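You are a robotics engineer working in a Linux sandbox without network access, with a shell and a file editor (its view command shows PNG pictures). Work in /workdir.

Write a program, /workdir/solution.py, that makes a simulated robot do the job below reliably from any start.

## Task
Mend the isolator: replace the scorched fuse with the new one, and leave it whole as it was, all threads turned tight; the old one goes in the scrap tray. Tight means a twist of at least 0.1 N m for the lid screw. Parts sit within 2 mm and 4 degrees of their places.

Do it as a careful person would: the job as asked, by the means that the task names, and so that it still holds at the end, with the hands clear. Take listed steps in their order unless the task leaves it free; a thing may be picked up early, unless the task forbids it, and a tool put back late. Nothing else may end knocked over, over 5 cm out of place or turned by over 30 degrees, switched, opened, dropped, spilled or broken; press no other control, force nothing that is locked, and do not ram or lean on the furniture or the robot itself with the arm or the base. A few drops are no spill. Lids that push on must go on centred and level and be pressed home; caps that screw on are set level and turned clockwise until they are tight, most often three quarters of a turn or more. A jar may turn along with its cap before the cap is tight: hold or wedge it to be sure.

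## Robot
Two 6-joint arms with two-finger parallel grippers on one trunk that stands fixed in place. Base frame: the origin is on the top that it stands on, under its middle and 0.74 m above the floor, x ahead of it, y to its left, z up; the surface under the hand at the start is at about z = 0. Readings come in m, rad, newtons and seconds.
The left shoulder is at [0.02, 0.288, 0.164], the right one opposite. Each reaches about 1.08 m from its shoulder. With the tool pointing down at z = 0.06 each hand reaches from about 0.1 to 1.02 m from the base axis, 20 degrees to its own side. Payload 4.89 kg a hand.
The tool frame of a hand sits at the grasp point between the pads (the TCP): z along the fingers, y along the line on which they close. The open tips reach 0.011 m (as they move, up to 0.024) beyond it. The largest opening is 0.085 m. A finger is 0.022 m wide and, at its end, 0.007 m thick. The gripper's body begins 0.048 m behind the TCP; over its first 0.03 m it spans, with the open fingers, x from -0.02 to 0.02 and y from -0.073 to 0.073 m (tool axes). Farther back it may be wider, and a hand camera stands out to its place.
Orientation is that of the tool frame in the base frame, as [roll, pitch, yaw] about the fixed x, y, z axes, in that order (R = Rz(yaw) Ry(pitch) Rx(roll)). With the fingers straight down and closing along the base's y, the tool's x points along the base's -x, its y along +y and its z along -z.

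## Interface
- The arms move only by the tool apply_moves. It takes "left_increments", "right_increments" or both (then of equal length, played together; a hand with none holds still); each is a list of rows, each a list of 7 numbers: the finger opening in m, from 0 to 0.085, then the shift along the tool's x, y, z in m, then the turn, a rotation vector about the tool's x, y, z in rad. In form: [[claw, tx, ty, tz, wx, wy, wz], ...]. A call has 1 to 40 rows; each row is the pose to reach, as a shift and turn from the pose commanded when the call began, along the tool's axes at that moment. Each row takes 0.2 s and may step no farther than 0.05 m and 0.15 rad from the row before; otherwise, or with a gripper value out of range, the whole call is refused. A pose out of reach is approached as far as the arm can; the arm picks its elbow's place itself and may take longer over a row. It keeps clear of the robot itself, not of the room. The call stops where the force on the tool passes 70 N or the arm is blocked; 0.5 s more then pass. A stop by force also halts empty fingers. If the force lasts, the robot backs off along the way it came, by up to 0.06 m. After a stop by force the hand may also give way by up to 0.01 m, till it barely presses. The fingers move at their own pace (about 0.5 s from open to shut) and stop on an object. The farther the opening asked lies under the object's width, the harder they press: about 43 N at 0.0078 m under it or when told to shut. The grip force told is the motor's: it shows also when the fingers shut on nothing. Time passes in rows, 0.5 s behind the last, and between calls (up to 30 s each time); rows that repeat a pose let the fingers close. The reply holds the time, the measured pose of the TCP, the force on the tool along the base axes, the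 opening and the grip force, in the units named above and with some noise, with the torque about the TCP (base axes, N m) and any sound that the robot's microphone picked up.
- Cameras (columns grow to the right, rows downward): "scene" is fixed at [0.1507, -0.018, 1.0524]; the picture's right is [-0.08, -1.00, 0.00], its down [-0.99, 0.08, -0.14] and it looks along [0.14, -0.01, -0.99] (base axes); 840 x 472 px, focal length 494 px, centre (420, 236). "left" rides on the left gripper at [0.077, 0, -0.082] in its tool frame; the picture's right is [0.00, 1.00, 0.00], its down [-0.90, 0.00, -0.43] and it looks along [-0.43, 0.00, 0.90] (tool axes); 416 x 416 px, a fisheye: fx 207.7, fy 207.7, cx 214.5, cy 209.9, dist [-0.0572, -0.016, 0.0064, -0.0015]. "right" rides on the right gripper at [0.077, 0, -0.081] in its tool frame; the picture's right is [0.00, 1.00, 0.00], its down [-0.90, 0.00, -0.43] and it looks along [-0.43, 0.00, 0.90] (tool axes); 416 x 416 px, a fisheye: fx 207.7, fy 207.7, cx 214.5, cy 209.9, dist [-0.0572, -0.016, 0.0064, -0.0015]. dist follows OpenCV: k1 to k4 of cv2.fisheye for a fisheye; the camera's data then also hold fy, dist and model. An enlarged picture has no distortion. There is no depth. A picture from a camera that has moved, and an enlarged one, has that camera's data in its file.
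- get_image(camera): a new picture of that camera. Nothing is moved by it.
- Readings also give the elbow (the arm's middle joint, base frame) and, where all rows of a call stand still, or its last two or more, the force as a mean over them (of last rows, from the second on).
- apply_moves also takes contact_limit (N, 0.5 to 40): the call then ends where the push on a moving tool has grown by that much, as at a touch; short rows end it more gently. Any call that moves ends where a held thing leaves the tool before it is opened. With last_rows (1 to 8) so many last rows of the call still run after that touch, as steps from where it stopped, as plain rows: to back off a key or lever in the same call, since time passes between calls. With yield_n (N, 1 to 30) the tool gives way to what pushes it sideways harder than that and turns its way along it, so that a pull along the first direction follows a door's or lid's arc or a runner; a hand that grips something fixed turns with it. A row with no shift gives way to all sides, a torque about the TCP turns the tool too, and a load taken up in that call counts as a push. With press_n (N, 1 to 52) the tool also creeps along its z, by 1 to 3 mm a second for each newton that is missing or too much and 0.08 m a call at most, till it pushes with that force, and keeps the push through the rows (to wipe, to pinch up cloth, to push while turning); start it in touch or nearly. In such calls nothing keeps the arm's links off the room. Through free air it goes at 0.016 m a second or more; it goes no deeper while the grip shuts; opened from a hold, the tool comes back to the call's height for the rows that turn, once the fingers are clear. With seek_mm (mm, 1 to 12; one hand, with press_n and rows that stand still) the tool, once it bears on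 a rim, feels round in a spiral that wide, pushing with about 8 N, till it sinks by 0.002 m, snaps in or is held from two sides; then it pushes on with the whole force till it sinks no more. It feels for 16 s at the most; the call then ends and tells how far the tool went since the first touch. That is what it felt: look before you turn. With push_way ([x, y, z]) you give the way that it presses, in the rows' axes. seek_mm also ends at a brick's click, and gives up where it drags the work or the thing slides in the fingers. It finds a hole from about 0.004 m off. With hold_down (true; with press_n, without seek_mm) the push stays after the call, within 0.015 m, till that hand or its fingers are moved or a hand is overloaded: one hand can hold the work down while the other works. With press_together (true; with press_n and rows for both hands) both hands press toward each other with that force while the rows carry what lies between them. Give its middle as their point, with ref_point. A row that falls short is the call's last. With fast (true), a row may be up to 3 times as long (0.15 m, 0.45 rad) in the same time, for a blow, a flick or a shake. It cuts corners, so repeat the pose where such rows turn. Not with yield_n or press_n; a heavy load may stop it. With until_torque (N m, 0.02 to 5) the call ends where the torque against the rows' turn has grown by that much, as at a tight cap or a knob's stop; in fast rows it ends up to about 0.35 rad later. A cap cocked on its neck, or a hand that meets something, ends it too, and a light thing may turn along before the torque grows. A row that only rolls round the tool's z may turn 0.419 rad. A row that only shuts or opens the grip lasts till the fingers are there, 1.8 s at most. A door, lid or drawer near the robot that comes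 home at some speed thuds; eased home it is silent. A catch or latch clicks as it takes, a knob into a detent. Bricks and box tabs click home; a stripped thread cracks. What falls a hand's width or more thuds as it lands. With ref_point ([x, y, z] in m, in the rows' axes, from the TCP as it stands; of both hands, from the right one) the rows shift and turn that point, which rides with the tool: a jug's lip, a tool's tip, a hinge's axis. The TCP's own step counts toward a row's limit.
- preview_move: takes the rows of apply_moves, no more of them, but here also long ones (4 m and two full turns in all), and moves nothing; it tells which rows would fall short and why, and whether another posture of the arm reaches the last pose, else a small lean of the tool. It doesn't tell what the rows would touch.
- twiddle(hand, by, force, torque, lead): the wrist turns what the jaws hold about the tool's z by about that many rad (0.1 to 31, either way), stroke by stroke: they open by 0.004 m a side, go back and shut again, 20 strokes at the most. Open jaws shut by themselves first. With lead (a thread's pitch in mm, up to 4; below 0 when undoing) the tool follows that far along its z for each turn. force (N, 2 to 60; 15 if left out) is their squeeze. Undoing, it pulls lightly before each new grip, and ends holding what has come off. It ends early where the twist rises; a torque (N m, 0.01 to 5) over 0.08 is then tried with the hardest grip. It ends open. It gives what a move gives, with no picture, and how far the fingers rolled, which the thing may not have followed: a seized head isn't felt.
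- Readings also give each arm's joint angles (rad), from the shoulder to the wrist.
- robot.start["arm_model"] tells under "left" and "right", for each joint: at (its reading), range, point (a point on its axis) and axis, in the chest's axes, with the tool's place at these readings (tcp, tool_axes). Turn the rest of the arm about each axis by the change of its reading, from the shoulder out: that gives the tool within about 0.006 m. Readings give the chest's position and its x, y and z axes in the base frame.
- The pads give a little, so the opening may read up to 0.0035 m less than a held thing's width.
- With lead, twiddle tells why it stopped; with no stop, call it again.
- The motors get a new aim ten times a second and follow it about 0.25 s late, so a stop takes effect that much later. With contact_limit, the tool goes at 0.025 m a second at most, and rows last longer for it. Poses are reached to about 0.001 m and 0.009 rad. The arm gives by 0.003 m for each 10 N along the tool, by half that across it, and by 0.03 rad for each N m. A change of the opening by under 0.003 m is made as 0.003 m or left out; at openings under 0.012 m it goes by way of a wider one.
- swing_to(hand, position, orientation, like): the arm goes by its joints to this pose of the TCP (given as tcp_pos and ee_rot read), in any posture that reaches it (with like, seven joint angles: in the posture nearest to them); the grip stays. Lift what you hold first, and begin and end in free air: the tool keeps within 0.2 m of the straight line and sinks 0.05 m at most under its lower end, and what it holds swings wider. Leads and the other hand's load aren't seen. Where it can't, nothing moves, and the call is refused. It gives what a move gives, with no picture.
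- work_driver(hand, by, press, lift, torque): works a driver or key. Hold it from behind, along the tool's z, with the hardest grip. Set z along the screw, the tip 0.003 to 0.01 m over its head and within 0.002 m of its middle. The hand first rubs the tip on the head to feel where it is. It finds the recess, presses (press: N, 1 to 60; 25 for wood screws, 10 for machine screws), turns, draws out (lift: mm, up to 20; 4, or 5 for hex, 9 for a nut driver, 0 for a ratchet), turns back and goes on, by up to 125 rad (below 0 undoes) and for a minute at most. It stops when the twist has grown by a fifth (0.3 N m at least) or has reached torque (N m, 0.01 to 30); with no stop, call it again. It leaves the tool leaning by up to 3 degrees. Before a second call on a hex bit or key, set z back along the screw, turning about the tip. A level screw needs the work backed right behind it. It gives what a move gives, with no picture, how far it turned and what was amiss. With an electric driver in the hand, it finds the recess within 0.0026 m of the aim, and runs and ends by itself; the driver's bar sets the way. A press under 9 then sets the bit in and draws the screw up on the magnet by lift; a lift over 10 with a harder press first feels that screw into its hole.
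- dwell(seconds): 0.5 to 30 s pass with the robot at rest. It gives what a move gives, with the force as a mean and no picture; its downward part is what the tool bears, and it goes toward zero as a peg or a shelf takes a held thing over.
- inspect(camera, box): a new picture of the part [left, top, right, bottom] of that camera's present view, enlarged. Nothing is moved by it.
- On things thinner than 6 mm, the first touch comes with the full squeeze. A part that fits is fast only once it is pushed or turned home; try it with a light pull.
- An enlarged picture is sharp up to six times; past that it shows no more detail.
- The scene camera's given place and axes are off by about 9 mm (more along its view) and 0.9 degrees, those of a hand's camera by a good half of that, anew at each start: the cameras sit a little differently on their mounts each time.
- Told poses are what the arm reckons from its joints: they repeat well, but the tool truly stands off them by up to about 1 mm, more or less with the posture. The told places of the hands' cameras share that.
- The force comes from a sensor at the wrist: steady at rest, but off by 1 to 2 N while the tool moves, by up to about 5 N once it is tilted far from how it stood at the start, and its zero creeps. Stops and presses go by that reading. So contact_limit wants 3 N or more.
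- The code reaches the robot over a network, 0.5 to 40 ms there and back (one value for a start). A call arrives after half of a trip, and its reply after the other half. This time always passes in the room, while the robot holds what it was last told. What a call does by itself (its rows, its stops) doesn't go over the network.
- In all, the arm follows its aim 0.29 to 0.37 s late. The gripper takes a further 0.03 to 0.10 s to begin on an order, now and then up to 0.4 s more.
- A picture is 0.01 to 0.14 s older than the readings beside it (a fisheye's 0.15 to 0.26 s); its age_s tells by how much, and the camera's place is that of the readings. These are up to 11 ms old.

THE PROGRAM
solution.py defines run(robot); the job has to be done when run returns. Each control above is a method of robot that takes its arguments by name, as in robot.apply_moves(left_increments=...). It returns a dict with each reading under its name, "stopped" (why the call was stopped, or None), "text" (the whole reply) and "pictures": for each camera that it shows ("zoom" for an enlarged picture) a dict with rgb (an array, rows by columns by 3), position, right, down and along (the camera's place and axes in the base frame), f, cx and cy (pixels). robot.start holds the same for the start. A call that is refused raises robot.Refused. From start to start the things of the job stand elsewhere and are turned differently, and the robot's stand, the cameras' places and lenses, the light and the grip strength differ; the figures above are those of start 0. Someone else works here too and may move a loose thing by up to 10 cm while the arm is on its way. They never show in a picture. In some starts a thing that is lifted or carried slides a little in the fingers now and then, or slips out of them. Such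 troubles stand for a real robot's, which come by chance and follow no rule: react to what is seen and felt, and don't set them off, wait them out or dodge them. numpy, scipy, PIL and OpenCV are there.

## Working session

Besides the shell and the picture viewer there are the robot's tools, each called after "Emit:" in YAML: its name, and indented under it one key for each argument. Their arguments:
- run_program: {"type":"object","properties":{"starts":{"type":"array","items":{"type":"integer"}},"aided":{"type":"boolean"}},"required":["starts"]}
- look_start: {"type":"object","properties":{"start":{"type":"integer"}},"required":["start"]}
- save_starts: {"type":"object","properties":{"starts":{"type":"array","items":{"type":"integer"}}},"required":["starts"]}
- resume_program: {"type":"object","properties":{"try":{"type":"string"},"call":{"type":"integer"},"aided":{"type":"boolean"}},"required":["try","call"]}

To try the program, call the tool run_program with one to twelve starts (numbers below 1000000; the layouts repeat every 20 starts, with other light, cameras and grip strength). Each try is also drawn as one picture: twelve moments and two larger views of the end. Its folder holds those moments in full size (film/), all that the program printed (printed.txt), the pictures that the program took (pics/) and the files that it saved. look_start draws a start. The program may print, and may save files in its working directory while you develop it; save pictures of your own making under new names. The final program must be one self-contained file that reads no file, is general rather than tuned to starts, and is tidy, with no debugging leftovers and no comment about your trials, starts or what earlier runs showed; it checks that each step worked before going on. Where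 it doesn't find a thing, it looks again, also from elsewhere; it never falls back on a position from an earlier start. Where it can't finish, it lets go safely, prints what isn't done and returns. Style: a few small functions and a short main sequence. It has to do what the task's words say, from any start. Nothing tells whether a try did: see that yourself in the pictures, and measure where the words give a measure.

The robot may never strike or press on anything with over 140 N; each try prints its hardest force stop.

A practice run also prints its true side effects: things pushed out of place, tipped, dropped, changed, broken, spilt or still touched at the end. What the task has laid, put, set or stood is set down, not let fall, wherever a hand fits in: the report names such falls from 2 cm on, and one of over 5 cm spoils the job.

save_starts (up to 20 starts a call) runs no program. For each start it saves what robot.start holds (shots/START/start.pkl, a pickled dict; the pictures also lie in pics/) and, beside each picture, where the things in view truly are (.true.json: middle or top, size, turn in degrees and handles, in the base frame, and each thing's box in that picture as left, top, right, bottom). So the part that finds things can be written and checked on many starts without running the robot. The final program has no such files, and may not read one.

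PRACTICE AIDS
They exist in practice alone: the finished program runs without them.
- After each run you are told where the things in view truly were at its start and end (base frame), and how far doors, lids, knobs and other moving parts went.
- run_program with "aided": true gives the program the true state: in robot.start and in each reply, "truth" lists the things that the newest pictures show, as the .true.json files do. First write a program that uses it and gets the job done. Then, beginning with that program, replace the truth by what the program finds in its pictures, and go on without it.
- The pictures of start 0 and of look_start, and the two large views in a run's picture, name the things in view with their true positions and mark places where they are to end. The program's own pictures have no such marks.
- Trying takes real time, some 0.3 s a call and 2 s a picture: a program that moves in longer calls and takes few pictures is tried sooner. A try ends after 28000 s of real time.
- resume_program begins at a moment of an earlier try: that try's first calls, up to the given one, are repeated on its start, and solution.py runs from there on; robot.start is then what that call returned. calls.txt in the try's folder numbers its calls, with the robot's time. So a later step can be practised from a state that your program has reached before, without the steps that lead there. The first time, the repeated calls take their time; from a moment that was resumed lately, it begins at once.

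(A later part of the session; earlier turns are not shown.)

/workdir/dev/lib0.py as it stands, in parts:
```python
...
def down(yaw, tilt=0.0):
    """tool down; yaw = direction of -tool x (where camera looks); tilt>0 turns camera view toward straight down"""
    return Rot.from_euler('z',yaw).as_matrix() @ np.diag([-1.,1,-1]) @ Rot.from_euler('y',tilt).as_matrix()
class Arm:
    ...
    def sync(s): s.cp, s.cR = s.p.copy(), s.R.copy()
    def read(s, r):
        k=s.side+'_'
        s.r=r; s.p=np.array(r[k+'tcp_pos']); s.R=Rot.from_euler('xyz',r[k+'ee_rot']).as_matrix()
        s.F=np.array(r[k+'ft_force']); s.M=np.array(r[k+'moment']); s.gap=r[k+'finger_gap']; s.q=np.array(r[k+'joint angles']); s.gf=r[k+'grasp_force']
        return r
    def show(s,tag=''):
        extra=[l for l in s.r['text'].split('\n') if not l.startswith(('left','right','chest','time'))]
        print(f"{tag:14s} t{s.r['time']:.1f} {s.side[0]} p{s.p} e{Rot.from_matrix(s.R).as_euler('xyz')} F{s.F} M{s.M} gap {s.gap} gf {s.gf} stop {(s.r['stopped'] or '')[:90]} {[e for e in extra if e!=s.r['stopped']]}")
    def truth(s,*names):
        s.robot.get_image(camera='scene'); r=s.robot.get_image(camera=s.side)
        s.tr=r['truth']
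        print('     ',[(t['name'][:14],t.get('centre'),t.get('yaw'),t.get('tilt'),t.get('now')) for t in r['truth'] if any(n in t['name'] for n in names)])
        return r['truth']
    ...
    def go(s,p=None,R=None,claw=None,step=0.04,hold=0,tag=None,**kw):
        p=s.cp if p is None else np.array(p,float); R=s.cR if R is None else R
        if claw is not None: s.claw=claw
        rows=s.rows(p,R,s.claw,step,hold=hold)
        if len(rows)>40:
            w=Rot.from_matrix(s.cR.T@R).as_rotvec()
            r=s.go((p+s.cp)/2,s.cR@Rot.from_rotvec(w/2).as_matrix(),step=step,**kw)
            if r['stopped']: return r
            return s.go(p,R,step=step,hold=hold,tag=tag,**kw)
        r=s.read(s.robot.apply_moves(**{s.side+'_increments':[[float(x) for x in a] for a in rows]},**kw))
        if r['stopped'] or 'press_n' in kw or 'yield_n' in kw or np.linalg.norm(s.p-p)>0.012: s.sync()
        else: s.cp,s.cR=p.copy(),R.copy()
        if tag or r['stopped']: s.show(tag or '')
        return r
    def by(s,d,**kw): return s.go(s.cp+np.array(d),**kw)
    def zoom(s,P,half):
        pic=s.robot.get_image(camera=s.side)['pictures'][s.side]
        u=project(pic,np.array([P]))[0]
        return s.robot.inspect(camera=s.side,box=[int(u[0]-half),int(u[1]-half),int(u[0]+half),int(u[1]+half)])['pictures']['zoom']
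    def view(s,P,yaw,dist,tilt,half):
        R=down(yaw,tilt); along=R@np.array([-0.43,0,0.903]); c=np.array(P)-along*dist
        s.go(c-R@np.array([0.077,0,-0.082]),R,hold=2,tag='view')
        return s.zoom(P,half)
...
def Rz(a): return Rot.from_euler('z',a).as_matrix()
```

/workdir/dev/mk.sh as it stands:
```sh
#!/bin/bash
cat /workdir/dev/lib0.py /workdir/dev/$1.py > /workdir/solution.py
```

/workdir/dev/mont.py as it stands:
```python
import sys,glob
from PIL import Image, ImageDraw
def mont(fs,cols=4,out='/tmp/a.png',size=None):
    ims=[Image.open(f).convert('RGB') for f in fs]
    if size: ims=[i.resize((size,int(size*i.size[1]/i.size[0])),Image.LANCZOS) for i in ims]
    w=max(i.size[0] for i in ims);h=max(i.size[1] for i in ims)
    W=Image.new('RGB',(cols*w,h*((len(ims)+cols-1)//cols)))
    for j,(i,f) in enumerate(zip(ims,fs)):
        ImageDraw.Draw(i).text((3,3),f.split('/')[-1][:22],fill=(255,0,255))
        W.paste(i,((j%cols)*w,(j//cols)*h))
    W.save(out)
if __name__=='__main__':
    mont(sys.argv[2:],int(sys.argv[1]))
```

View /tmp/a.png

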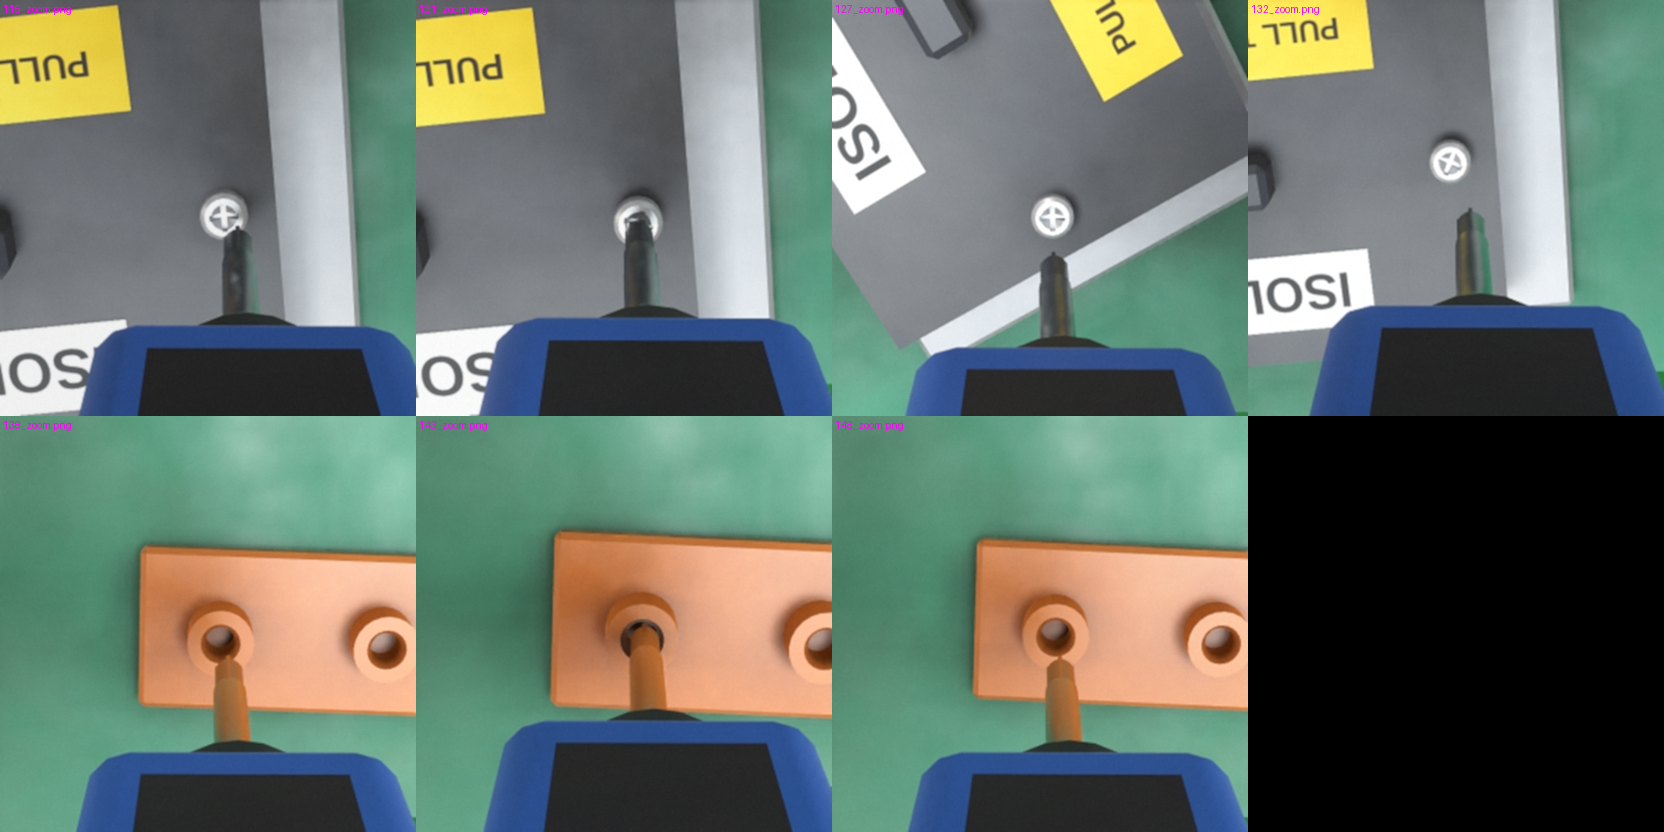

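```bash
cd /workdir; cat > dev/e6.py <<'E'
def run(robot):
    a=Arm(robot,'right'); l=Arm(robot,'left'); a.claw=0.0
    def wd(**k):
        a.read(robot.work_driver(hand='right',**k)); a.sync(); a.show('driver'); a.truth('lid screw','electric')
    s=np.array([0.215,0.021,0.064])
    R=down(-np.pi/2,-1.0)
    l.go(s+[0,0,0.03]-R[:,2]*0.11,R,hold=2,tag='pre')
    def look(): 
        a.truth('lid screw','electric'); l.zoom(s,33)
    look()
    a.by([0,0,0.008],step=0.001,tag='up'); look()
    wd(by=0,press=5,lift=20,torque=2); look()
    a.by([0,0,0.008],step=0.001,tag='up'); look()
E
sed -i 's/by=0,/by=-0.5,/' dev/e6.py; dev/mk.sh e6
```

```text
(no output)
```

Emit:
resume_program:
  try: "008_start0"
  call: 101
  aided: true

```text
start 0: the program ran to its end; ended at 225 s after 22 calls; force stops 0; side effects: wj drivers power is still touched; picture: runs/009_start0/film.png
truly, at the start (base frame, m): isolator middle [0.219, -0.066, 0.026], turned -84.0 degrees; isolator lid middle [0.225, -0.065, 0.059], turned -84.0 degrees; new fuse middle [0.46, -0.15, 0.011], turned -80.0 degrees; lid screw middle [0.216, 0.023, 0.049], turned -84.0 degrees; lid screw middle [0.235, -0.152, 0.049], turned -84.0 degrees; orange service plug middle [0.231, -0.113, 0.057], turned -84.0 degrees; scrap top [0.37, 0.185, 0.004], turned -88.0 degrees; electric cross screwdriver middle [0.434, -0.406, 0.159], turned -72.0 degrees; way bar (green end pushed in: it drives in; red: o middle [0.429, -0.407, 0.108], slid to 0.005 (shut -0.005, open 0.005); leaflet middle [0.692, -0.159, 0.133], turned -90.0 degrees; electric cross screwdriver shaft middle [0.435, -0.406, 0.055], turned to -0.0 degrees (shut 0.0, open 360.0); tool block middle [0.435, -0.405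, 0.035], turned -72.0 degrees; fuse rest middle [0.4, -0.255, 0.009], turned -87.0 degrees; scrap tray middle [0.37, 0.185, 0.011], turned -88.0 degrees; screw stand middle [0.315, -0.255, 0.009], turned -92.0 degrees
truly, at the end (base frame, m): isolator middle [0.217, -0.068, 0.026], turned -84.0 degrees; isolator lid middle [0.224, -0.067, 0.059], turned -84.0 degrees; new fuse middle [0.46, -0.15, 0.011], turned -80.0 degrees; lid screw middle [0.215, 0.02, 0.053], turned -167.0 degrees; lid screw middle [0.232, -0.155, 0.049], turned -84.0 degrees; orange service plug middle [0.349, 0.03, 0.027], turned -84.0 degrees; scrap top [0.37, 0.185, 0.004], turned -88.0 degrees; electric cross screwdriver middle [0.215, 0.023, 0.262], turned 66.0 degrees; way bar (green end pushed in: it drives in; red: o middle [0.21, 0.024, 0.211], slid to -0.005 (shut -0.005, open 0.005); electric cross screwdriver shaft middle [0.215, 0.021, 0.158], turned to 6697.5 degrees (shut 0.0, open 360.0); scrap tray middle [0.37, 0.185, 0.011], turned -88.0 degrees; screw stand middle [0.315, -0.255, 0.009], turned -92.0 degrees; fuse rest middle [0.4, -0.255, 0.009], turned -87.0 degrees
truly, parts that move: way bar (green end pushed in: it drives in; red: o slides from -5 (shut) to 5 (open) mm: 5 at the start, -5 to 5 on the way, -5 at the end; electric cross screwdriver shaft turns from 0 (shut) to 360 (open) degrees: -0 at the start, -0 to 6697.5 on the way, 6697.5 at the end
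pre            t132.2 l p[0.2155 0.113  0.1557] e[-3.136  0.996  1.579] F[ 0.8  0.8 -0.9] M[-0.14  0.05 -0.11] gap 0.0852 gf 0.0 stop  []
      [('lid screw', [0.215, 0.021, 0.053], -108.0, 0, None), ('electric cross', [0.216, 0.021, 0.216], 0.0, 0, None), ('electric cross', [0.215, 0.021, 0.112], None, None, 5723.2)]
up             t134.7 r p[0.2157 0.0209 0.2552] e[-3.131 -0.005  3.138] F[-0.8  0.3 -3.9] M[-0.03 -0.11 -0.01] gap 0.0452 gf 39.8 stop  []
      [('lid screw', [0.215, 0.021, 0.053], -108.0, 0, None), ('lid screw', [0.232, -0.155, 0.049], -84.0, 0, None), ('electric cross', [0.215, 0.021, 0.224], 0.0, 0, None), ('electric cross', [0.215, 0.021, 0.12], None, None, 5723.2)]
driver         t222.1 r p[0.2153 0.0229 0.2888] e[-3.131 -0.014 -1.997] F[-0.5 -1.  -3.6] M[ 0.14 -0.09 -0.02] gap 0.0428 gf 39.0 stop nothing hangs on the bit ['turned: 0.0', 'stopped: nothing hangs on the bit']
      [('lid screw', [0.215, 0.02, 0.053], -167.0, 0, None), ('lid screw', [0.232, -0.155, 0.049], -84.0, 0, None), ('electric cross', [0.215, 0.023, 0.254], 66.0, 1, None), ('electric cross', [0.215, 0.021, 0.15], None, None, 6697.5)]
      [('lid screw', [0.215, 0.02, 0.053], -167.0, 0, None), ('lid screw', [0.232, -0.155, 0.049], -84.0, 0, None), ('electric cross', [0.215, 0.023, 0.254], 66.0, 1, None), ('electric cross', [0.215, 0.021, 0.15], None, None, 6697.5)]
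up             t224.9 r p[0.2154 0.0228 0.2964] e[-3.131 -0.014 -1.997] F[-0.4 -0.8 -4. ] M[ 0.1  -0.07 -0.02] gap 0.0428 gf 39.4 stop  []
      [('lid screw', [0.215, 0.02, 0.053], -167.0, 0, None), ('lid screw', [0.232, -0.155, 0.049], -84.0, 0, None), ('electric cross', [0.215, 0.023, 0.262], 66.0, 1, None), ('electric cross', [0.215, 0.021, 0.158], None, None, 6697.5)]
```

```bash
cd /workdir; python3 dev/mont.py 4 runs/009_start0/pics/*zoom.png; python3 - <<'E'
from PIL import Image
a=Image.open('/tmp/a.png'); print(a.size)
E
```

```text
(1664, 416)
```

View /tmp/a.png

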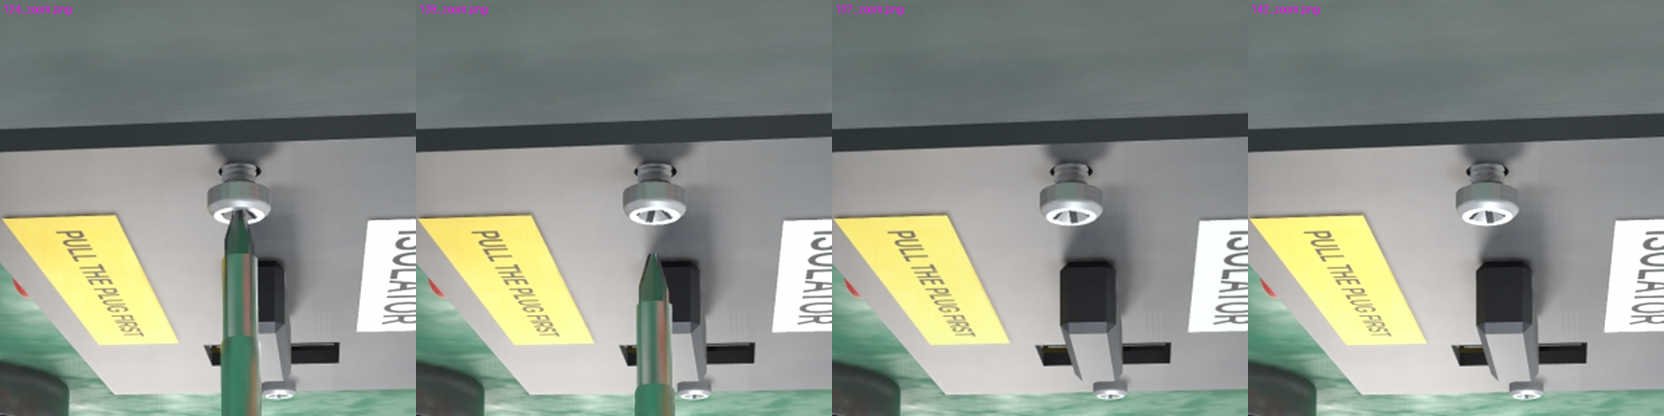

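```bash
cd /workdir; cat > dev/e6.py <<'E'
def run(robot):
    a=Arm(robot,'right'); l=Arm(robot,'left'); a.claw=0.0
    def wd(**k):
        a.read(robot.work_driver(hand='right',**k)); a.sync(); a.show('driver'); a.truth('lid screw','electric')
    s=np.array([0.215,0.021,0.064])
    R=down(-np.pi/2,-1.0)
    l.go(s+[0,0,0.03]-R[:,2]*0.11,R,hold=2,tag='pre')
    def look(): 
        a.truth('lid screw','electric'); l.zoom(s,33)
    for f in (5,12):
        a.go(hold=15,press_n=f,tag='press'); look()
        for k in range(3):
            a.by([0,0,0.002],step=0.0005,tag='up'); look()
    a.by([0,0,0.03]); a.go([0.35,-0.3,0.35])
    l.go(s+[0,0,0.08],down(0),claw=0.025)
    l.go([s[0],s[1],0.082],contact_limit=4,tag='at')
    l.go(claw=0.008,hold=3,tag='grip')
    for k in range(5):
        l.by([0,0,0.003],step=0.001,hold=2,tag='up'); l.truth('lid screw')
    l.zoom(l.p+[0,0,-0.025],40)
E
dev/mk.sh e6
```

```text
(no output)
```

Emit:
resume_program:
  try: "008_start0"
  call: 101
  aided: true

```text
start 0: the program ran to its end; ended at 169 s after 63 calls; force stops 0; side effects: wj drivers power is still touched; picture: runs/010_start0/film.png
truly, at the start (base frame, m): isolator middle [0.219, -0.066, 0.026], turned -84.0 degrees; isolator lid middle [0.225, -0.065, 0.059], turned -84.0 degrees; new fuse middle [0.46, -0.15, 0.011], turned -80.0 degrees; lid screw middle [0.216, 0.023, 0.049], turned -84.0 degrees; lid screw middle [0.235, -0.152, 0.049], turned -84.0 degrees; orange service plug middle [0.231, -0.113, 0.057], turned -84.0 degrees; scrap top [0.37, 0.185, 0.004], turned -88.0 degrees; electric cross screwdriver middle [0.434, -0.406, 0.159], turned -72.0 degrees; way bar (green end pushed in: it drives in; red: o middle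 [0.429, -0.407, 0.108], slid to 0.005 (shut -0.005, open 0.005); leaflet middle [0.692, -0.159, 0.133], turned -90.0 degrees; electric cross screwdriver shaft middle [0.435, -0.406, 0.055], turned to -0.0 degrees (shut 0.0, open 360.0); tool block middle [0.435, -0.405, 0.035], turned -72.0 degrees; fuse rest middle [0.4, -0.255, 0.009], turned -87.0 degrees; scrap tray middle [0.37, 0.185, 0.011], turned -88.0 degrees; screw stand middle [0.315, -0.255, 0.009], turned -92.0 degrees
truly, at the end (base frame, m): isolator middle [0.217, -0.068, 0.026], turned -84.0 degrees; isolator lid middle [0.224, -0.067, 0.059], turned -84.0 degrees; new fuse middle [0.46, -0.15, 0.011], turned -80.0 degrees; lid screw middle [0.214, 0.021, 0.053], turned 10.0 degrees; lid screw middle [0.232, -0.155, 0.049], turned -84.0 degrees; orange service plug middle [0.349, 0.03, 0.027], turned -84.0 degrees; scrap top [0.37, 0.185, 0.004], turned -88.0 degrees; electric cross screwdriver middle [0.35, -0.3, 0.313], turned 0.0 degrees; way bar (green end pushed in: it drives in; red: o middle [0.35, -0.295, 0.262], slid to -0.005 (shut -0.005, open 0.005); electric cross screwdriver shaft middle [0.349, -0.3, 0.209], turned to 8741.1 degrees (shut 0.0, open 360.0); scrap tray middle [0.37, 0.185, 0.011], turned -88.0 degrees; tool block middle [0.435, -0.406, 0.035], turned -72.0 degrees; screw stand middle [0.315, -0.255, 0.009], turned -92.0 degrees; fuse rest middle [0.4, -0.255, 0.009], turned -87.0 degrees; leaflet middle [0.692, -0.159, 0.133], turned -90.0 degrees
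truly, parts that move: way bar (green end pushed in: it drives in; red: o slides from -5 (shut) to 5 (open) mm: 5 at the start, -5 to 5 on the way, -5 at the end; electric cross screwdriver shaft turns from 0 (shut) to 360 (open) degrees: -0 at the start, -0 to 8741.1 on the way, 8741.1 at the end
[0.215, 0.02, 0.053], 160.0, 0, None), ('lid screw', [0.232, -0.155, 0.049], -84.0, 0, None), ('electric cross', [0.216, 0.021, 0.214], 0.0, 0, None), ('electric cross', [0.215, 0.021, 0.11], None, None, 8531.1)]
up             t149.4 r p[0.2158 0.0214 0.2457] e[-3.131 -0.003  3.138] F[-0.2 -0.2  0.2] M[ 0.01 -0.08  0.  ] gap 0.0448 gf 38.1 stop  []
      [('lid screw', [0.215, 0.021, 0.053], 9.0, 0, None), ('lid screw', [0.232, -0.155, 0.049], -84.0, 0, None), ('electric cross', [0.215, 0.021, 0.214], 0.0, 1, None), ('electric cross', [0.215, 0.021, 0.11], None, None, 8741.1)]
up             t151.1 r p[0.2158 0.0214 0.2469] e[-3.132 -0.005  3.138] F[-0.6 -0.4 -3.6] M[ 0.06 -0.09  0.  ] gap 0.0448 gf 38.3 stop  []
      [('lid screw', [0.214, 0.021, 0.053], 10.0, 0, None), ('lid screw', [0.232, -0.155, 0.049], -84.0, 0, None), ('electric cross', [0.216, 0.021, 0.215], 0.0, 1, None), ('electric cross', [0.215, 0.021, 0.111], None, None, 8741.1)]
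at             t157.2 l p[0.2161 0.1133 0.1552] e[-3.14   1.     1.583] F[ 0.5  0.9 -1. ] M[-0.17  0.02 -0.07] gap 0.0244 gf 0.0 stop  []
grip           t158.9 l p[0.2161 0.1133 0.1551] e[-3.14   1.     1.583] F[ 0.4  1.  -1.1] M[-0.17  0.01 -0.06] gap 0.0072 gf 0.0 stop  []
up             t160.8 l p[0.2159 0.1133 0.1584] e[-3.14   1.     1.583] F[ 0.6  0.6 -1.6] M[-0.22  0.03 -0.1 ] gap 0.0072 gf 0.1 stop  []
      [('lid screw', [0.214, 0.021, 0.053], 10.0, 0, None), ('lid screw', [0.232, -0.155, 0.049], -84.0, 0, None)]
up             t162.8 l p[0.216  0.1134 0.1613] e[-3.14   1.     1.583] F[ 0.3  0.5 -1.4] M[-0.19  0.   -0.06] gap 0.0072 gf 0.1 stop  []
      [('lid screw', [0.214, 0.021, 0.053], 10.0, 0, None), ('lid screw', [0.232, -0.155, 0.049], -84.0, 0, None)]
up             t164.8 l p[0.2159 0.1133 0.164 ] e[-3.14   1.     1.583] F[ 0.6  0.6 -1.5] M[-0.21  0.01 -0.1 ] gap 0.0072 gf 0.0 stop  []
      [('lid screw', [0.214, 0.021, 0.053], 10.0, 0, None), ('lid screw', [0.232, -0.155, 0.049], -84.0, 0, None)]
up             t166.8 l p[0.216  0.1134 0.167 ] e[-3.14   1.     1.583] F[ 1.   1.2 -1.7] M[-0.27  0.03 -0.15] gap 0.0072 gf 0.1 stop  []
      [('lid screw', [0.214, 0.021, 0.053], 10.0, 0, None), ('lid screw', [0.232, -0.155, 0.049], -84.0, 0, None)]
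up             t168.9 l p[0.216  0.1136 0.17  ] e[-3.14   1.     1.583] F[ 0.9  0.5 -1.7] M[-0.22  0.03 -0.15] gap 0.0072 gf 0.1 stop  []
      [('lid screw', [0.214, 0.021, 0.053], 10.0, 0, None), ('lid screw', [0.232, -0.155, 0.049], -84.0, 0, None)]
```

```bash
cd /workdir; head -22 runs/010_start0/printed.txt | cut -c1-260; python3 dev/mont.py 5 runs/010_start0/pics/*zoom.png
```

```text
pre            t132.2 l p[0.2161 0.1132 0.1552] e[-3.14   1.     1.581] F[ 0.6  0.9 -1.2] M[-0.18  0.02 -0.08] gap 0.0852 gf 0.0 stop  []
press          t136.1 r p[0.2162 0.0216 0.2463] e[-3.129 -0.005  3.138] F[-1.1 -0.1  2.1] M[-0.07 -0.13 -0.01] gap 0.0448 gf 38.6 stop  []
      [('lid screw', [0.232, -0.155, 0.049], -84.0, 0, None), ('electric cross', [0.216, 0.022, 0.215], 0.0, 1, None), ('electric cross', [0.215, 0.021, 0.111], None, None, 6046.9)]
up             t138.0 r p[0.2161 0.0214 0.2459] e[-3.131 -0.004  3.138] F[-0.3 -0.2 -2.1] M[-0.01 -0.09  0.  ] gap 0.0448 gf 38.7 stop  []
      [('lid screw', [0.215, 0.02, 0.053], -85.0, 0, None), ('lid screw', [0.232, -0.155, 0.049], -84.0, 0, None), ('electric cross', [0.216, 0.022, 0.214], 0.0, 1, None), ('electric cross', [0.215, 0.021, 0.11], None, None, 6127.2)]
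up             t139.7 r p[0.2161 0.0217 0.2483] e[-3.131 -0.005  3.138] F[-0.8 -0.7 -2.9] M[ 0.1  -0.13  0.  ] gap 0.0448 gf 39.4 stop  []
      [('lid screw', [0.215, 0.021, 0.053], -84.0, 0, None), ('lid screw', [0.232, -0.155, 0.049], -84.0, 0, None), ('electric cross', [0.216, 0.022, 0.216], 0.0, 1, None), ('electric cross', [0.215, 0.021, 0.113], None, None, 6127.2)]
up             t141.6 r p[0.2163 0.0215 0.2502] e[-3.131 -0.005  3.138] F[-0.7 -0.4 -3.4] M[ 0.06 -0.11 -0.02] gap 0.0448 gf 38.9 stop  []
      [('lid screw', [0.215, 0.021, 0.053], -84.0, 0, None), ('lid screw', [0.232, -0.155, 0.049], -84.0, 0, None), ('electric cross', [0.216, 0.022, 0.218], 0.0, 1, None), ('electric cross', [0.215, 0.021, 0.114], None, None, 6127.2)]
press          t145.7 r p[0.216  0.0216 0.2457] e[-3.131 -0.002  3.138] F[ 0.  -0.2  8.6] M[-0.06 -0.08 -0.01] gap 0.0448 gf 37.8 stop  []
      [('lid screw', [0.215, 0.021, 0.053], 152.0, 0, None), ('lid screw', [0.232, -0.155, 0.049], -84.0, 0, None), ('electric cross', [0.216, 0.022, 0.214], 0.0, 0, None), ('electric cross', [0.215, 0.021, 0.11], None, None, 7802.7)]
up             t147.6 r p[0.2165 0.0212 0.2457] e[-3.131 -0.003  3.138] F[-0.7 -0.5  4. ] M[ 0.02 -0.13 -0.01] gap 0.0448 gf 38.1 stop  []
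      [('lid screw', [0.215, 0.02, 0.053], 160.0, 0, None), ('lid screw', [0.232, -0.155, 0.049], -84.0, 0, None), ('electric cross', [0.216, 0.021, 0.214], 0.0, 0, None), ('electric cross', [0.215, 0.021, 0.11], None, None, 8531.1)]
up             t149.4 r p[0.2158 0.0214 0.2457] e[-3.131 -0.003  3.138] F[-0.2 -0.2  0.2] M[ 0.01 -0.08  0.  ] gap 0.0448 gf 38.1 stop  []
      [('lid screw', [0.215, 0.021, 0.053], 9.0, 0, None), ('lid screw', [0.232, -0.155, 0.049], -84.0, 0, None), ('electric cross', [0.215, 0.021, 0.214], 0.0, 1, None), ('electric cross', [0.215, 0.021, 0.11], None, None, 8741.1)]
up             t151.1 r p[0.2158 0.0214 0.2469] e[-3.132 -0.005  3.138] F[-0.6 -0.4 -3.6] M[ 0.06 -0.09  0.  ] gap 0.0448 gf 38.3 stop  []
      [('lid screw', [0.214, 0.021, 0.053], 10.0, 0, None), ('lid screw', [0.232, -0.155, 0.049], -84.0, 0, None), ('electric cross', [0.216, 0.021, 0.215], 0.0, 1, None), ('electric cross', [0.215, 0.021, 0.111], None, None, 8741.1)]
at             t157.2 l p[0.2161 0.1133 0.1552] e[-3.14   1.     1.583] F[ 0.5  0.9 -1. ] M[-0.17  0.02 -0.07] gap 0.0244 gf 0.0 stop  []
grip           t158.9 l p[0.2161 0.1133 0.1551] e[-3.14   1.     1.583] F[ 0.4  1.  -1.1] M[-0.17  0.01 -0.06] gap 0.0072 gf 0.0 stop  []
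up             t160.8 l p[0.2159 0.1133 0.1584] e[-3.14   1.     1.583] F[ 0.6  0.6 -1.6] M[-0.22  0.03 -0.1 ] gap 0.0072 gf 0.1 stop  []
      [('lid screw', [0.214, 0.021, 0.053], 10.0, 0, None), ('lid screw', [0.232, -0.155, 0.049], -84.0, 0, None)]
up             t162.8 l p[0.216  0.1134 0.1613] e[-3.14   1.     1.583] F[ 0.3  0.5 -1.4] M[-0.19  0.   -0.06] gap 0.0072 gf 0.1 stop  []
```

View /tmp/a.png

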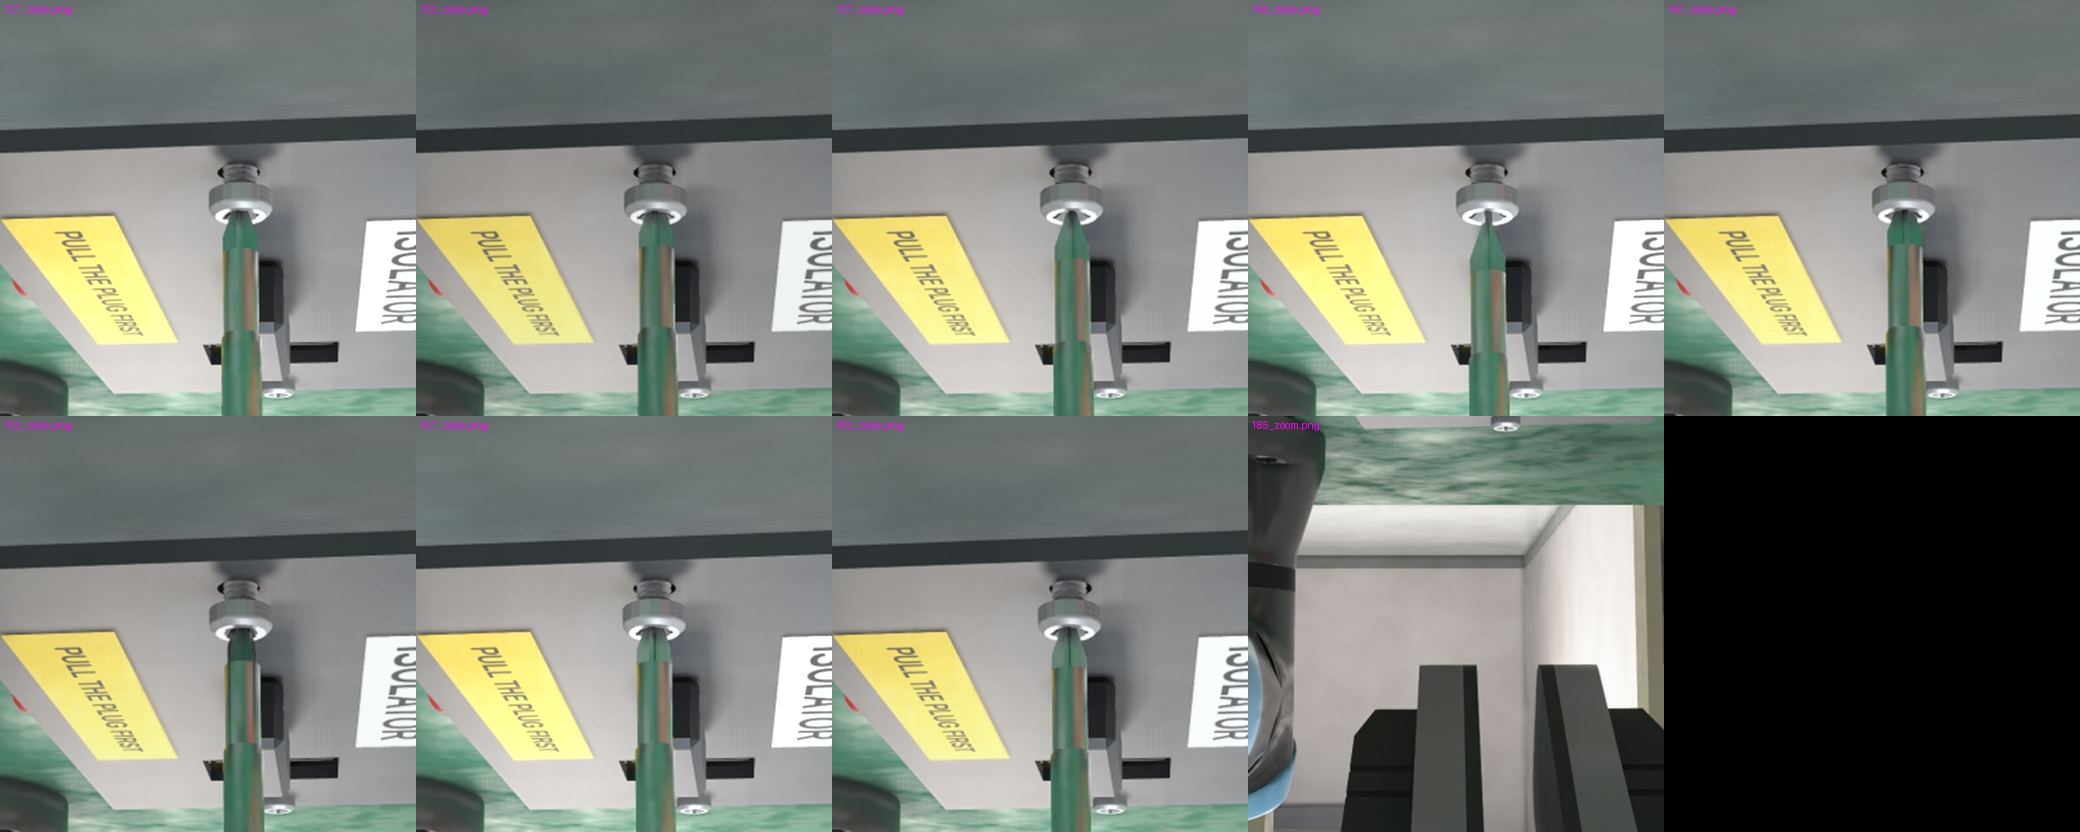

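```bash
cd /workdir; python3 - <<'E'
s=open('dev/lib0.py').read()
s=s.replace("""if not l.startswith(('left','right','chest','time'))]""","""if not l.startswith(('left_','right_','chest','time','left joints allow','right joints allow'))]""")
s=s.replace("if tag or r['stopped']: s.show(tag or '')","if tag or r['stopped'] or np.linalg.norm(s.p-p)>0.005: s.show(tag or '')")
open('dev/lib0.py','w').write(s)
E
cat > dev/e6.py <<'E'
def run(robot):
    a=Arm(robot,'right'); l=Arm(robot,'left'); a.claw=0.0
    s=np.array([0.215,0.021,0.064])
    R=down(-np.pi/2,-1.0)
    l.go(s+[0,0,0.03]-R[:,2]*0.11,R,hold=2,tag='pre')
    a.by([0,0,0.03]); a.go([0.35,-0.3,0.35])
    r=l.go(s+[0,0,0.08],down(0),claw=0.025); print(r['text'])
    l.by([0,0,0.05]); l.go(s+[0,0,0.1],down(-np.pi/2))
    l.go([s[0],s[1],0.0825],contact_limit=4,tag='at')
    l.go(claw=0.008,hold=3,tag='grip')
    for k in range(5):
        l.by([0,0,0.003],step=0.001,hold=2,tag='up'); l.truth('lid screw')
    l.zoom(l.p+[0,0,-0.025],40)
E
dev/mk.sh e6
```

```text
(no output)
```

Emit:
resume_program:
  try: "008_start0"
  call: 101
  aided: true

```text
start 0: the program ran to its end; ended at 156 s after 25 calls; force stops 0; side effects: wj screw is still touched; wj drivers power is still touched; picture: runs/011_start0/film.png
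truly, at the start (base frame, m): isolator middle [0.219, -0.066, 0.026], turned -84.0 degrees; isolator lid middle [0.225, -0.065, 0.059], turned -84.0 degrees; new fuse middle [0.46, -0.15, 0.011], turned -80.0 degrees; lid screw middle [0.216, 0.023, 0.049], turned -84.0 degrees; lid screw middle [0.235, -0.152, 0.049], turned -84.0 degrees; orange service plug middle [0.231, -0.113, 0.057], turned -84.0 degrees; scrap top [0.37, 0.185, 0.004], turned -88.0 degrees; electric cross screwdriver middle [0.434, -0.406, 0.159], turned -72.0 degrees; way bar (green end pushed in: it drives in; red: o middle [0.429, -0.407, 0.108], slid to 0.005 (shut -0.005, open 0.005); leaflet middle [0.692, -0.159, 0.133], turned -90.0 degrees; electric cross screwdriver shaft middle [0.435, -0.406, 0.055], turned to -0.0 degrees (shut 0.0, open 360.0); tool block middle [0.435, -0.405, 0.035], turned -72.0 degrees; fuse rest middle [0.4, -0.255, 0.009], turned -87.0 degrees; scrap tray middle [0.37, 0.185, 0.011], turned -88.0 degrees; screw stand middle [0.315, -0.255, 0.009], turned -92.0 degrees
truly, at the end (base frame, m): isolator middle [0.217, -0.068, 0.026], turned -84.0 degrees; isolator lid middle [0.224, -0.067, 0.059], turned -84.0 degrees; new fuse middle [0.46, -0.15, 0.011], turned -80.0 degrees; lid screw middle [0.216, 0.021, 0.068], turned -108.0 degrees; lid screw middle [0.232, -0.155, 0.049], turned -84.0 degrees; orange service plug middle [0.349, 0.03, 0.027], turned -84.0 degrees; scrap top [0.37, 0.185, 0.004], turned -88.0 degrees; electric cross screwdriver middle [0.35, -0.3, 0.318], turned 0.0 degrees; way bar (green end pushed in: it drives in; red: o middle [0.349, -0.295, 0.268], slid to -0.005 (shut -0.005, open 0.005); electric cross screwdriver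 shaft middle [0.349, -0.3, 0.214], turned to 5723.2 degrees (shut 0.0, open 360.0); scrap tray middle [0.37, 0.185, 0.011], turned -88.0 degrees; screw stand middle [0.315, -0.255, 0.009], turned -92.0 degrees; tool block middle [0.435, -0.406, 0.035], turned -72.0 degrees; fuse rest middle [0.4, -0.255, 0.009], turned -87.0 degrees
truly, parts that move: way bar (green end pushed in: it drives in; red: o slides from -5 (shut) to 5 (open) mm: 5 at the start, -5 to 5 on the way, -5 at the end; electric cross screwdriver shaft turns from 0 (shut) to 360 (open) degrees: -0 at the start, -0 to 5723.2 on the way, 5723.2 at the end
et the robot's body; short by 0.007 m and 0.14 rad)"]
time: 137.2
left_tcp_pos: [0.2156, 0.1131, 0.1555]
left_ee_rot: [-3.136, 0.996, 1.579]
left_ft_force: [0.7, 0.8, -1.0]
left_moment: [-0.14, 0.04, -0.09]
left_finger_gap: 0.0244
left_grasp_force: 0.0
left_joint angles: [-0.213, -0.956, 0.0, 2.763, 1.494, 0.607, -1.941]
left_elbow: [-0.278, 0.3398, 0.4089]
left hand out of reach, approached as far as the arm can: row 1 (row 1: the arm would meet the robot's body; short by 0.007 m and 0.14 rad)
right_tcp_pos: [0.3497, -0.2999, 0.35]
right_ee_rot: [-3.131, -0.005, 3.138]
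right_ft_force: [-0.5, 0.4, -3.8]
right_moment: [-0.07, -0.06, -0.01]
right_finger_gap: 0.0452
right_grasp_force: 40.0
right_joint angles: [-0.038, -0.496, 0.0, 1.927, 1.428, 1.581, -0.035]
right_elbow: [-0.1419, -0.405, 0.538]
left joints allow a turn about the tool's z of: [0.0, -0.349]
chest position: [-0.0, -0.0002, 0.164]
chest axes: [[1.0, 0.0, 0.0], [0.0, 1.0, 0.0], [0.0, 0.0, 1.0]]
at             t144.6 l p[0.2157 0.0209 0.083 ] e[3.138 0.002 1.576] F[ 0.2 -0.1  0.4] M[0.01 0.01 0.01] gap 0.0244 gf 0.1 stop  []
grip           t146.3 l p[0.2152 0.0208 0.0828] e[3.14  0.002 1.576] F[ 0.  -0.1  0.2] M[0.02 0.03 0.01] gap 0.0108 gf 24.1 stop  []
up             t148.2 l p[0.215  0.0207 0.0856] e[3.14  0.002 1.576] F[ 0.  -0.5  0.2] M[ 0.08 -0.02 -0.01] gap 0.0108 gf 23.7 stop  []
      [('lid screw', [0.215, 0.021, 0.056], -108.0, 0, None), ('lid screw', [0.232, -0.155, 0.049], -84.0, 0, None)]
up             t150.2 l p[0.2149 0.0212 0.0885] e[3.14  0.002 1.576] F[ 0.4 -0.1 -0.3] M[ 0.02  0.05 -0.02] gap 0.0108 gf 23.3 stop  []
      [('lid screw', [0.215, 0.021, 0.059], -108.0, 0, None), ('lid screw', [0.232, -0.155, 0.049], -84.0, 0, None)]
up             t152.2 l p[0.2147 0.021  0.0914] e[3.14  0.002 1.576] F[ 0.2 -0.5  0.1] M[ 0.08  0.02 -0.01] gap 0.0108 gf 23.1 stop  []
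      [('lid screw', [0.215, 0.021, 0.062], -108.0, 0, None), ('lid screw', [0.232, -0.155, 0.049], -84.0, 0, None)]
up             t154.2 l p[0.215  0.0211 0.0945] e[3.14  0.002 1.576] F[ 0.1 -0.5  0. ] M[ 0.08  0.01 -0.02] gap 0.0108 gf 23.8 stop  []
      [('lid screw', [0.215, 0.021, 0.065], -108.0, 0, None), ('lid screw', [0.232, -0.155, 0.049], -84.0, 0, None)]
up             t156.2 l p[0.2156 0.021  0.0974] e[3.14  0.002 1.576] F[-0.1 -0.1 -0.4] M[ 0.02 -0.03 -0.02] gap 0.0108 gf 23.3 stop  []
      [('lid screw', [0.216, 0.021, 0.068], -108.0, 0, None), ('lid screw', [0.232, -0.155, 0.049], -84.0, 0, None)]
```

```bash
cd /workdir; cat > dev/e7.py <<'E'
def run(robot):
    a=Arm(robot,'right'); l=Arm(robot,'left'); a.claw=0.0
    TIP=0.184
    def wd(**k):
        a.read(robot.work_driver(hand='right',**k)); a.sync(); a.show('driver'); a.truth('lid screw','electric')
    a.by([0,0,0.03])
    s=np.array([0.232,-0.155,0])
    a.go([s[0],s[1],0.09+TIP],down(0))
    a.go([s[0],s[1],0.066+TIP],hold=2,tag='above')
    wd(by=-60,press=10,lift=4,torque=2)
    a.go([s[0],s[1],0.3],down(0))
    a.go([0.435,-0.4055,0.3],down(np.radians(-72)))
    a.go([0.435,-0.4055,0.262],hold=2)
    a.go([0.435,-0.4055,0.18],contact_limit=4,step=0.005,tag='home')
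    a.go(claw=0.07,hold=3); a.truth('electric','block')
    for z in (0.2,0.207,0.214):
        a.go([0.4345,-0.4055,z]); a.go(claw=0,hold=3,tag='grip'); a.go(claw=0.07,hold=3)
    a.by([0,0,0.08])
    for s,h in (((0.232,-0.155),(0.3143,-0.275)),((0.215,0.0205),(0.3157,-0.235))):
        a.go([*s,0.2],down(0),claw=0.025); a.go([*s,0.1])
        a.go([*s,0.083],contact_limit=4,tag='at')
        a.go(claw=0.006,hold=3,tag='grip')
        a.by([0,0,0.02],step=0.004); a.by([0,0,0.02]); a.truth('lid screw'); a.zoom(a.p+[0,0,-0.025],40); a.zoom([*s,0.055],33)
        a.go([*h,0.12]); a.go([*h,0.062],hold=2); a.zoom(a.p+[0,0,-0.035],40)
        a.go([*h,0.035],contact_limit=4,step=0.002,tag='stand'); a.truth('lid screw','stand')
        a.go(claw=0.025,hold=2); a.by([0,0,0.05]); a.truth('lid screw','stand'); a.zoom([*h,0.02],33)
        a.by([0,0,0.1])
    c=np.array([0.2237,-0.0672,0]); y=np.radians(-84.3)
    L=lambda x,yy,z: c+Rz(y)@[x,yy,z]
    a.go(L(-0.01,0,0.2),down(y),claw=0.03)
    a.go(L(-0.01,0,0.1))
    a.go(L(-0.01,0,0.081),contact_limit=5,tag='down')
    a.go(claw=0.0,hold=3,tag='grip')
    a.by([0,0,0.012],step=0.002,tag='lift');a.by([0,0,0.06],tag='lift'); a.truth('isolator')
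    a.go([0.5,0.03,0.15]); a.go([0.5,0.03,0.045]); a.go([0.5,0.03,0.02],contact_limit=4,step=0.002,tag='set')
    a.go(claw=0.03,hold=2); a.by([0,0,0.15]); a.truth('isolator')
    a.view(L(0,0,0.03),y+np.pi/2,0.3,0.443,75)
    print(a.truth(''))
    a.zoom(L(-0.02,0,0.03),36); a.zoom(L(0.06,0,0.03),36)
    a.view(L(-0.02,0,0.03),y+np.pi/2,0.22,0,55)
    a.view(L(-0.02,0,0.03),y,0.22,0,55)
E
dev/mk.sh e7
```

```text
(no output)
```

Emit:
resume_program:
  try: "008_start0"
  call: 101
  aided: true

```text
start 0: the program ran to its end; ended at 313 s after 105 calls; force stops 0; side effects: none; picture: runs/012_start0/film.png
truly, at the start (base frame, m): isolator middle [0.219, -0.066, 0.026], turned -84.0 degrees; isolator lid middle [0.225, -0.065, 0.059], turned -84.0 degrees; new fuse middle [0.46, -0.15, 0.011], turned -80.0 degrees; lid screw middle [0.216, 0.023, 0.049], turned -84.0 degrees; lid screw middle [0.235, -0.152, 0.049], turned -84.0 degrees; orange service plug middle [0.231, -0.113, 0.057], turned -84.0 degrees; scrap top [0.37, 0.185, 0.004], turned -88.0 degrees; electric cross screwdriver middle [0.434, -0.406, 0.159], turned -72.0 degrees; way bar (green end pushed in: it drives in; red: o middle [0.429, -0.407, 0.108], slid to 0.005 (shut -0.005, open 0.005); leaflet middle [0.692, -0.159, 0.133], turned -90.0 degrees; electric cross screwdriver shaft middle [0.435, -0.406, 0.055], turned to -0.0 degrees (shut 0.0, open 360.0); tool block middle [0.435, -0.405, 0.035], turned -72.0 degrees; fuse rest middle [0.4, -0.255, 0.009], turned -87.0 degrees; scrap tray middle [0.37, 0.185, 0.011], turned -88.0 degrees; screw stand middle [0.315, -0.255, 0.009], turned -92.0 degrees
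truly, at the end (base frame, m): isolator middle [0.217, -0.068, 0.026], turned -84.0 degrees; yellow fuse guard middle [0.22, -0.037, 0.037], turned -84.0 degrees; isolator lid middle [0.499, 0.022, 0.013], turned -84.0 degrees; new fuse middle [0.46, -0.15, 0.011], turned -80.0 degrees; lid screw middle [0.315, -0.275, 0.017], turned -28.0 degrees; orange service plug middle [0.349, 0.03, 0.027], turned -84.0 degrees; scrap top [0.37, 0.185, 0.004], turned -88.0 degrees; screw stand middle [0.315, -0.255, 0.009], turned -92.0 degrees; scrap tray middle [0.37, 0.185, 0.011], turned -88.0 degrees; fuse rest middle [0.4, -0.255, 0.009], turned -87.0 degrees; electric cross screwdriver middle [0.436, -0.408, 0.159], turned -72.0 degrees; way bar (green end pushed in: it drives in; red: o middle [0.44, -0.405, 0.109], slid to -0.005 (shut -0.005, open 0.005); electric cross screwdriver shaft middle [0.435, -0.405, 0.055], turned to 15929.1 degrees (shut 0.0, open 360.0); tool block middle [0.435, -0.405, 0.035], turned -72.0 degrees
truly, parts that move: way bar (green end pushed in: it drives in; red: o slides from -5 (shut) to 5 (open) mm: 5 at the start, -5 to 5 on the way, -5 at the end; electric cross screwdriver shaft turns from 0 (shut) to 360 (open) degrees: -0 at the start, -0 to 15929.1 on the way, 15929.1 at the end
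0.035], -72.0, 0, None)]
[{'name': 'isolator', 'centre': [0.217, -0.068, 0.026], 'size': [0.244, 0.137, 0.052], 'yaw': -84.0, 'tilt': 0, 'foot_top_z': [0.0, 0.052]}, {'name': 'yellow fuse guard', 'centre': [0.22, -0.037, 0.037], 'size': [0.088, 0.076, 0.014], 'yaw': -84.0, 'tilt': 0, 'foot_top_z': [0.03, 0.044]}, {'name': 'isolator lid', 'centre': [0.499, 0.022, 0.013], 'size': [0.2, 0.11, 0.026], 'yaw': -84.0, 'tilt': 0, 'foot_top_z': [0.0, 0.026]}, {'name': 'new fuse', 'centre': [0.46, -0.15, 0.011], 'size': [0.058, 0.022, 0.022], 'yaw': -80.0, 'tilt': 0, 'foot_top_z': [0.0, 0.022]}, {'name': 'lid screw', 'centre': [0.315, -0.234, 0.017], 'size': [0.011, 0.011, 0.022], 'yaw': -109.0, 'tilt': 0, 'foot_top_z': [0.006, 0.028]}, {'name': 'lid screw', 'centre': [0.315, -0.275, 0.017], 'size': [0.011, 0.011, 0.022], 'yaw': -28.0, 'tilt': 0, 'foot_top_z': [0.006, 0.028]}, {'name': 'orange service plug', 'centre': [0.349, 0.03, 0.027], 'size': [0.034, 0.048, 0.054], 'yaw': -84.0, 'tilt': 0, 'foot_top_z': [0.0, 0.054]}, {'name': 'scrap', 'top': [0.37, 0.185, 0.004], 'size': [0.124, 0.094], 'yaw': -88.0}, {'name': 'screw stand', 'centre': [0.315, -0.255, 0.009], 'size': [0.08, 0.04, 0.017], 'yaw': -92.0, 'tilt': 0, 'foot_top_z': [0.0, 0.017]}, {'name': 'fuse rest', 'centre': [0.4, -0.255, 0.009], 'size': [0.076, 0.052, 0.017], 'yaw': -87.0, 'tilt': 0, 'foot_top_z': [0.0, 0.017]}, {'name': 'scrap tray', 'centre': [0.37, 0.185, 0.011], 'size': [0.13, 0.1, 0.022], 'yaw': -88.0, 'tilt': 0, 'foot_top_z': [0.0, 0.022]}, {'name': 'electric cross screwdriver', 'centre': [0.436, -0.408, 0.159], 'size': [0.042, 0.042, 0.134], 'yaw': -72.0, 'tilt': 1, 'foot_top_z': [0.092, 0.226]}, {'name': 'way bar (green end pushed in: it drives in; red: o', 'centre': [0.44, -0.405, 0.109], 'moves': 'slides',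 'axis': [-0.95, -0.31, 0.0], 'now': -0.005, 'shut_open': [-0.005, 0.005]}, {'name': 'electric cross screwdriver shaft', 'centre': [0.435, -0.405, 0.055], 'moves': 'turns', 'axis': [0.0, -0.02, 1.0], 'pivot': [0.435, -0.404, 0.006], 'now': 15929.1, 'shut_open': [0.0, 360.0]}, {'name': 'tool block', 'centre': [0.435, -0.405, 0.035], 'size': [0.105, 0.07, 0.07], 'yaw': -72.0, 'tilt': 0, 'foot_top_z': [0.0, 0.07]}]
view           t309.6 r p[ 0.2045 -0.0498  0.1473] e[ 3.14  -0.005 -3.042] F[-0.4 -0.2  0. ] M[ 0.   -0.07  0.01] gap 0.03 gf 0.0 stop  []
view           t313.2 r p[ 0.2204 -0.0308  0.1473] e[-3.136  0.     1.674] F[-1.2 -0.7 -0.6] M[ 0.07 -0.22  0.  ] gap 0.03 gf 0.1 stop  []
```

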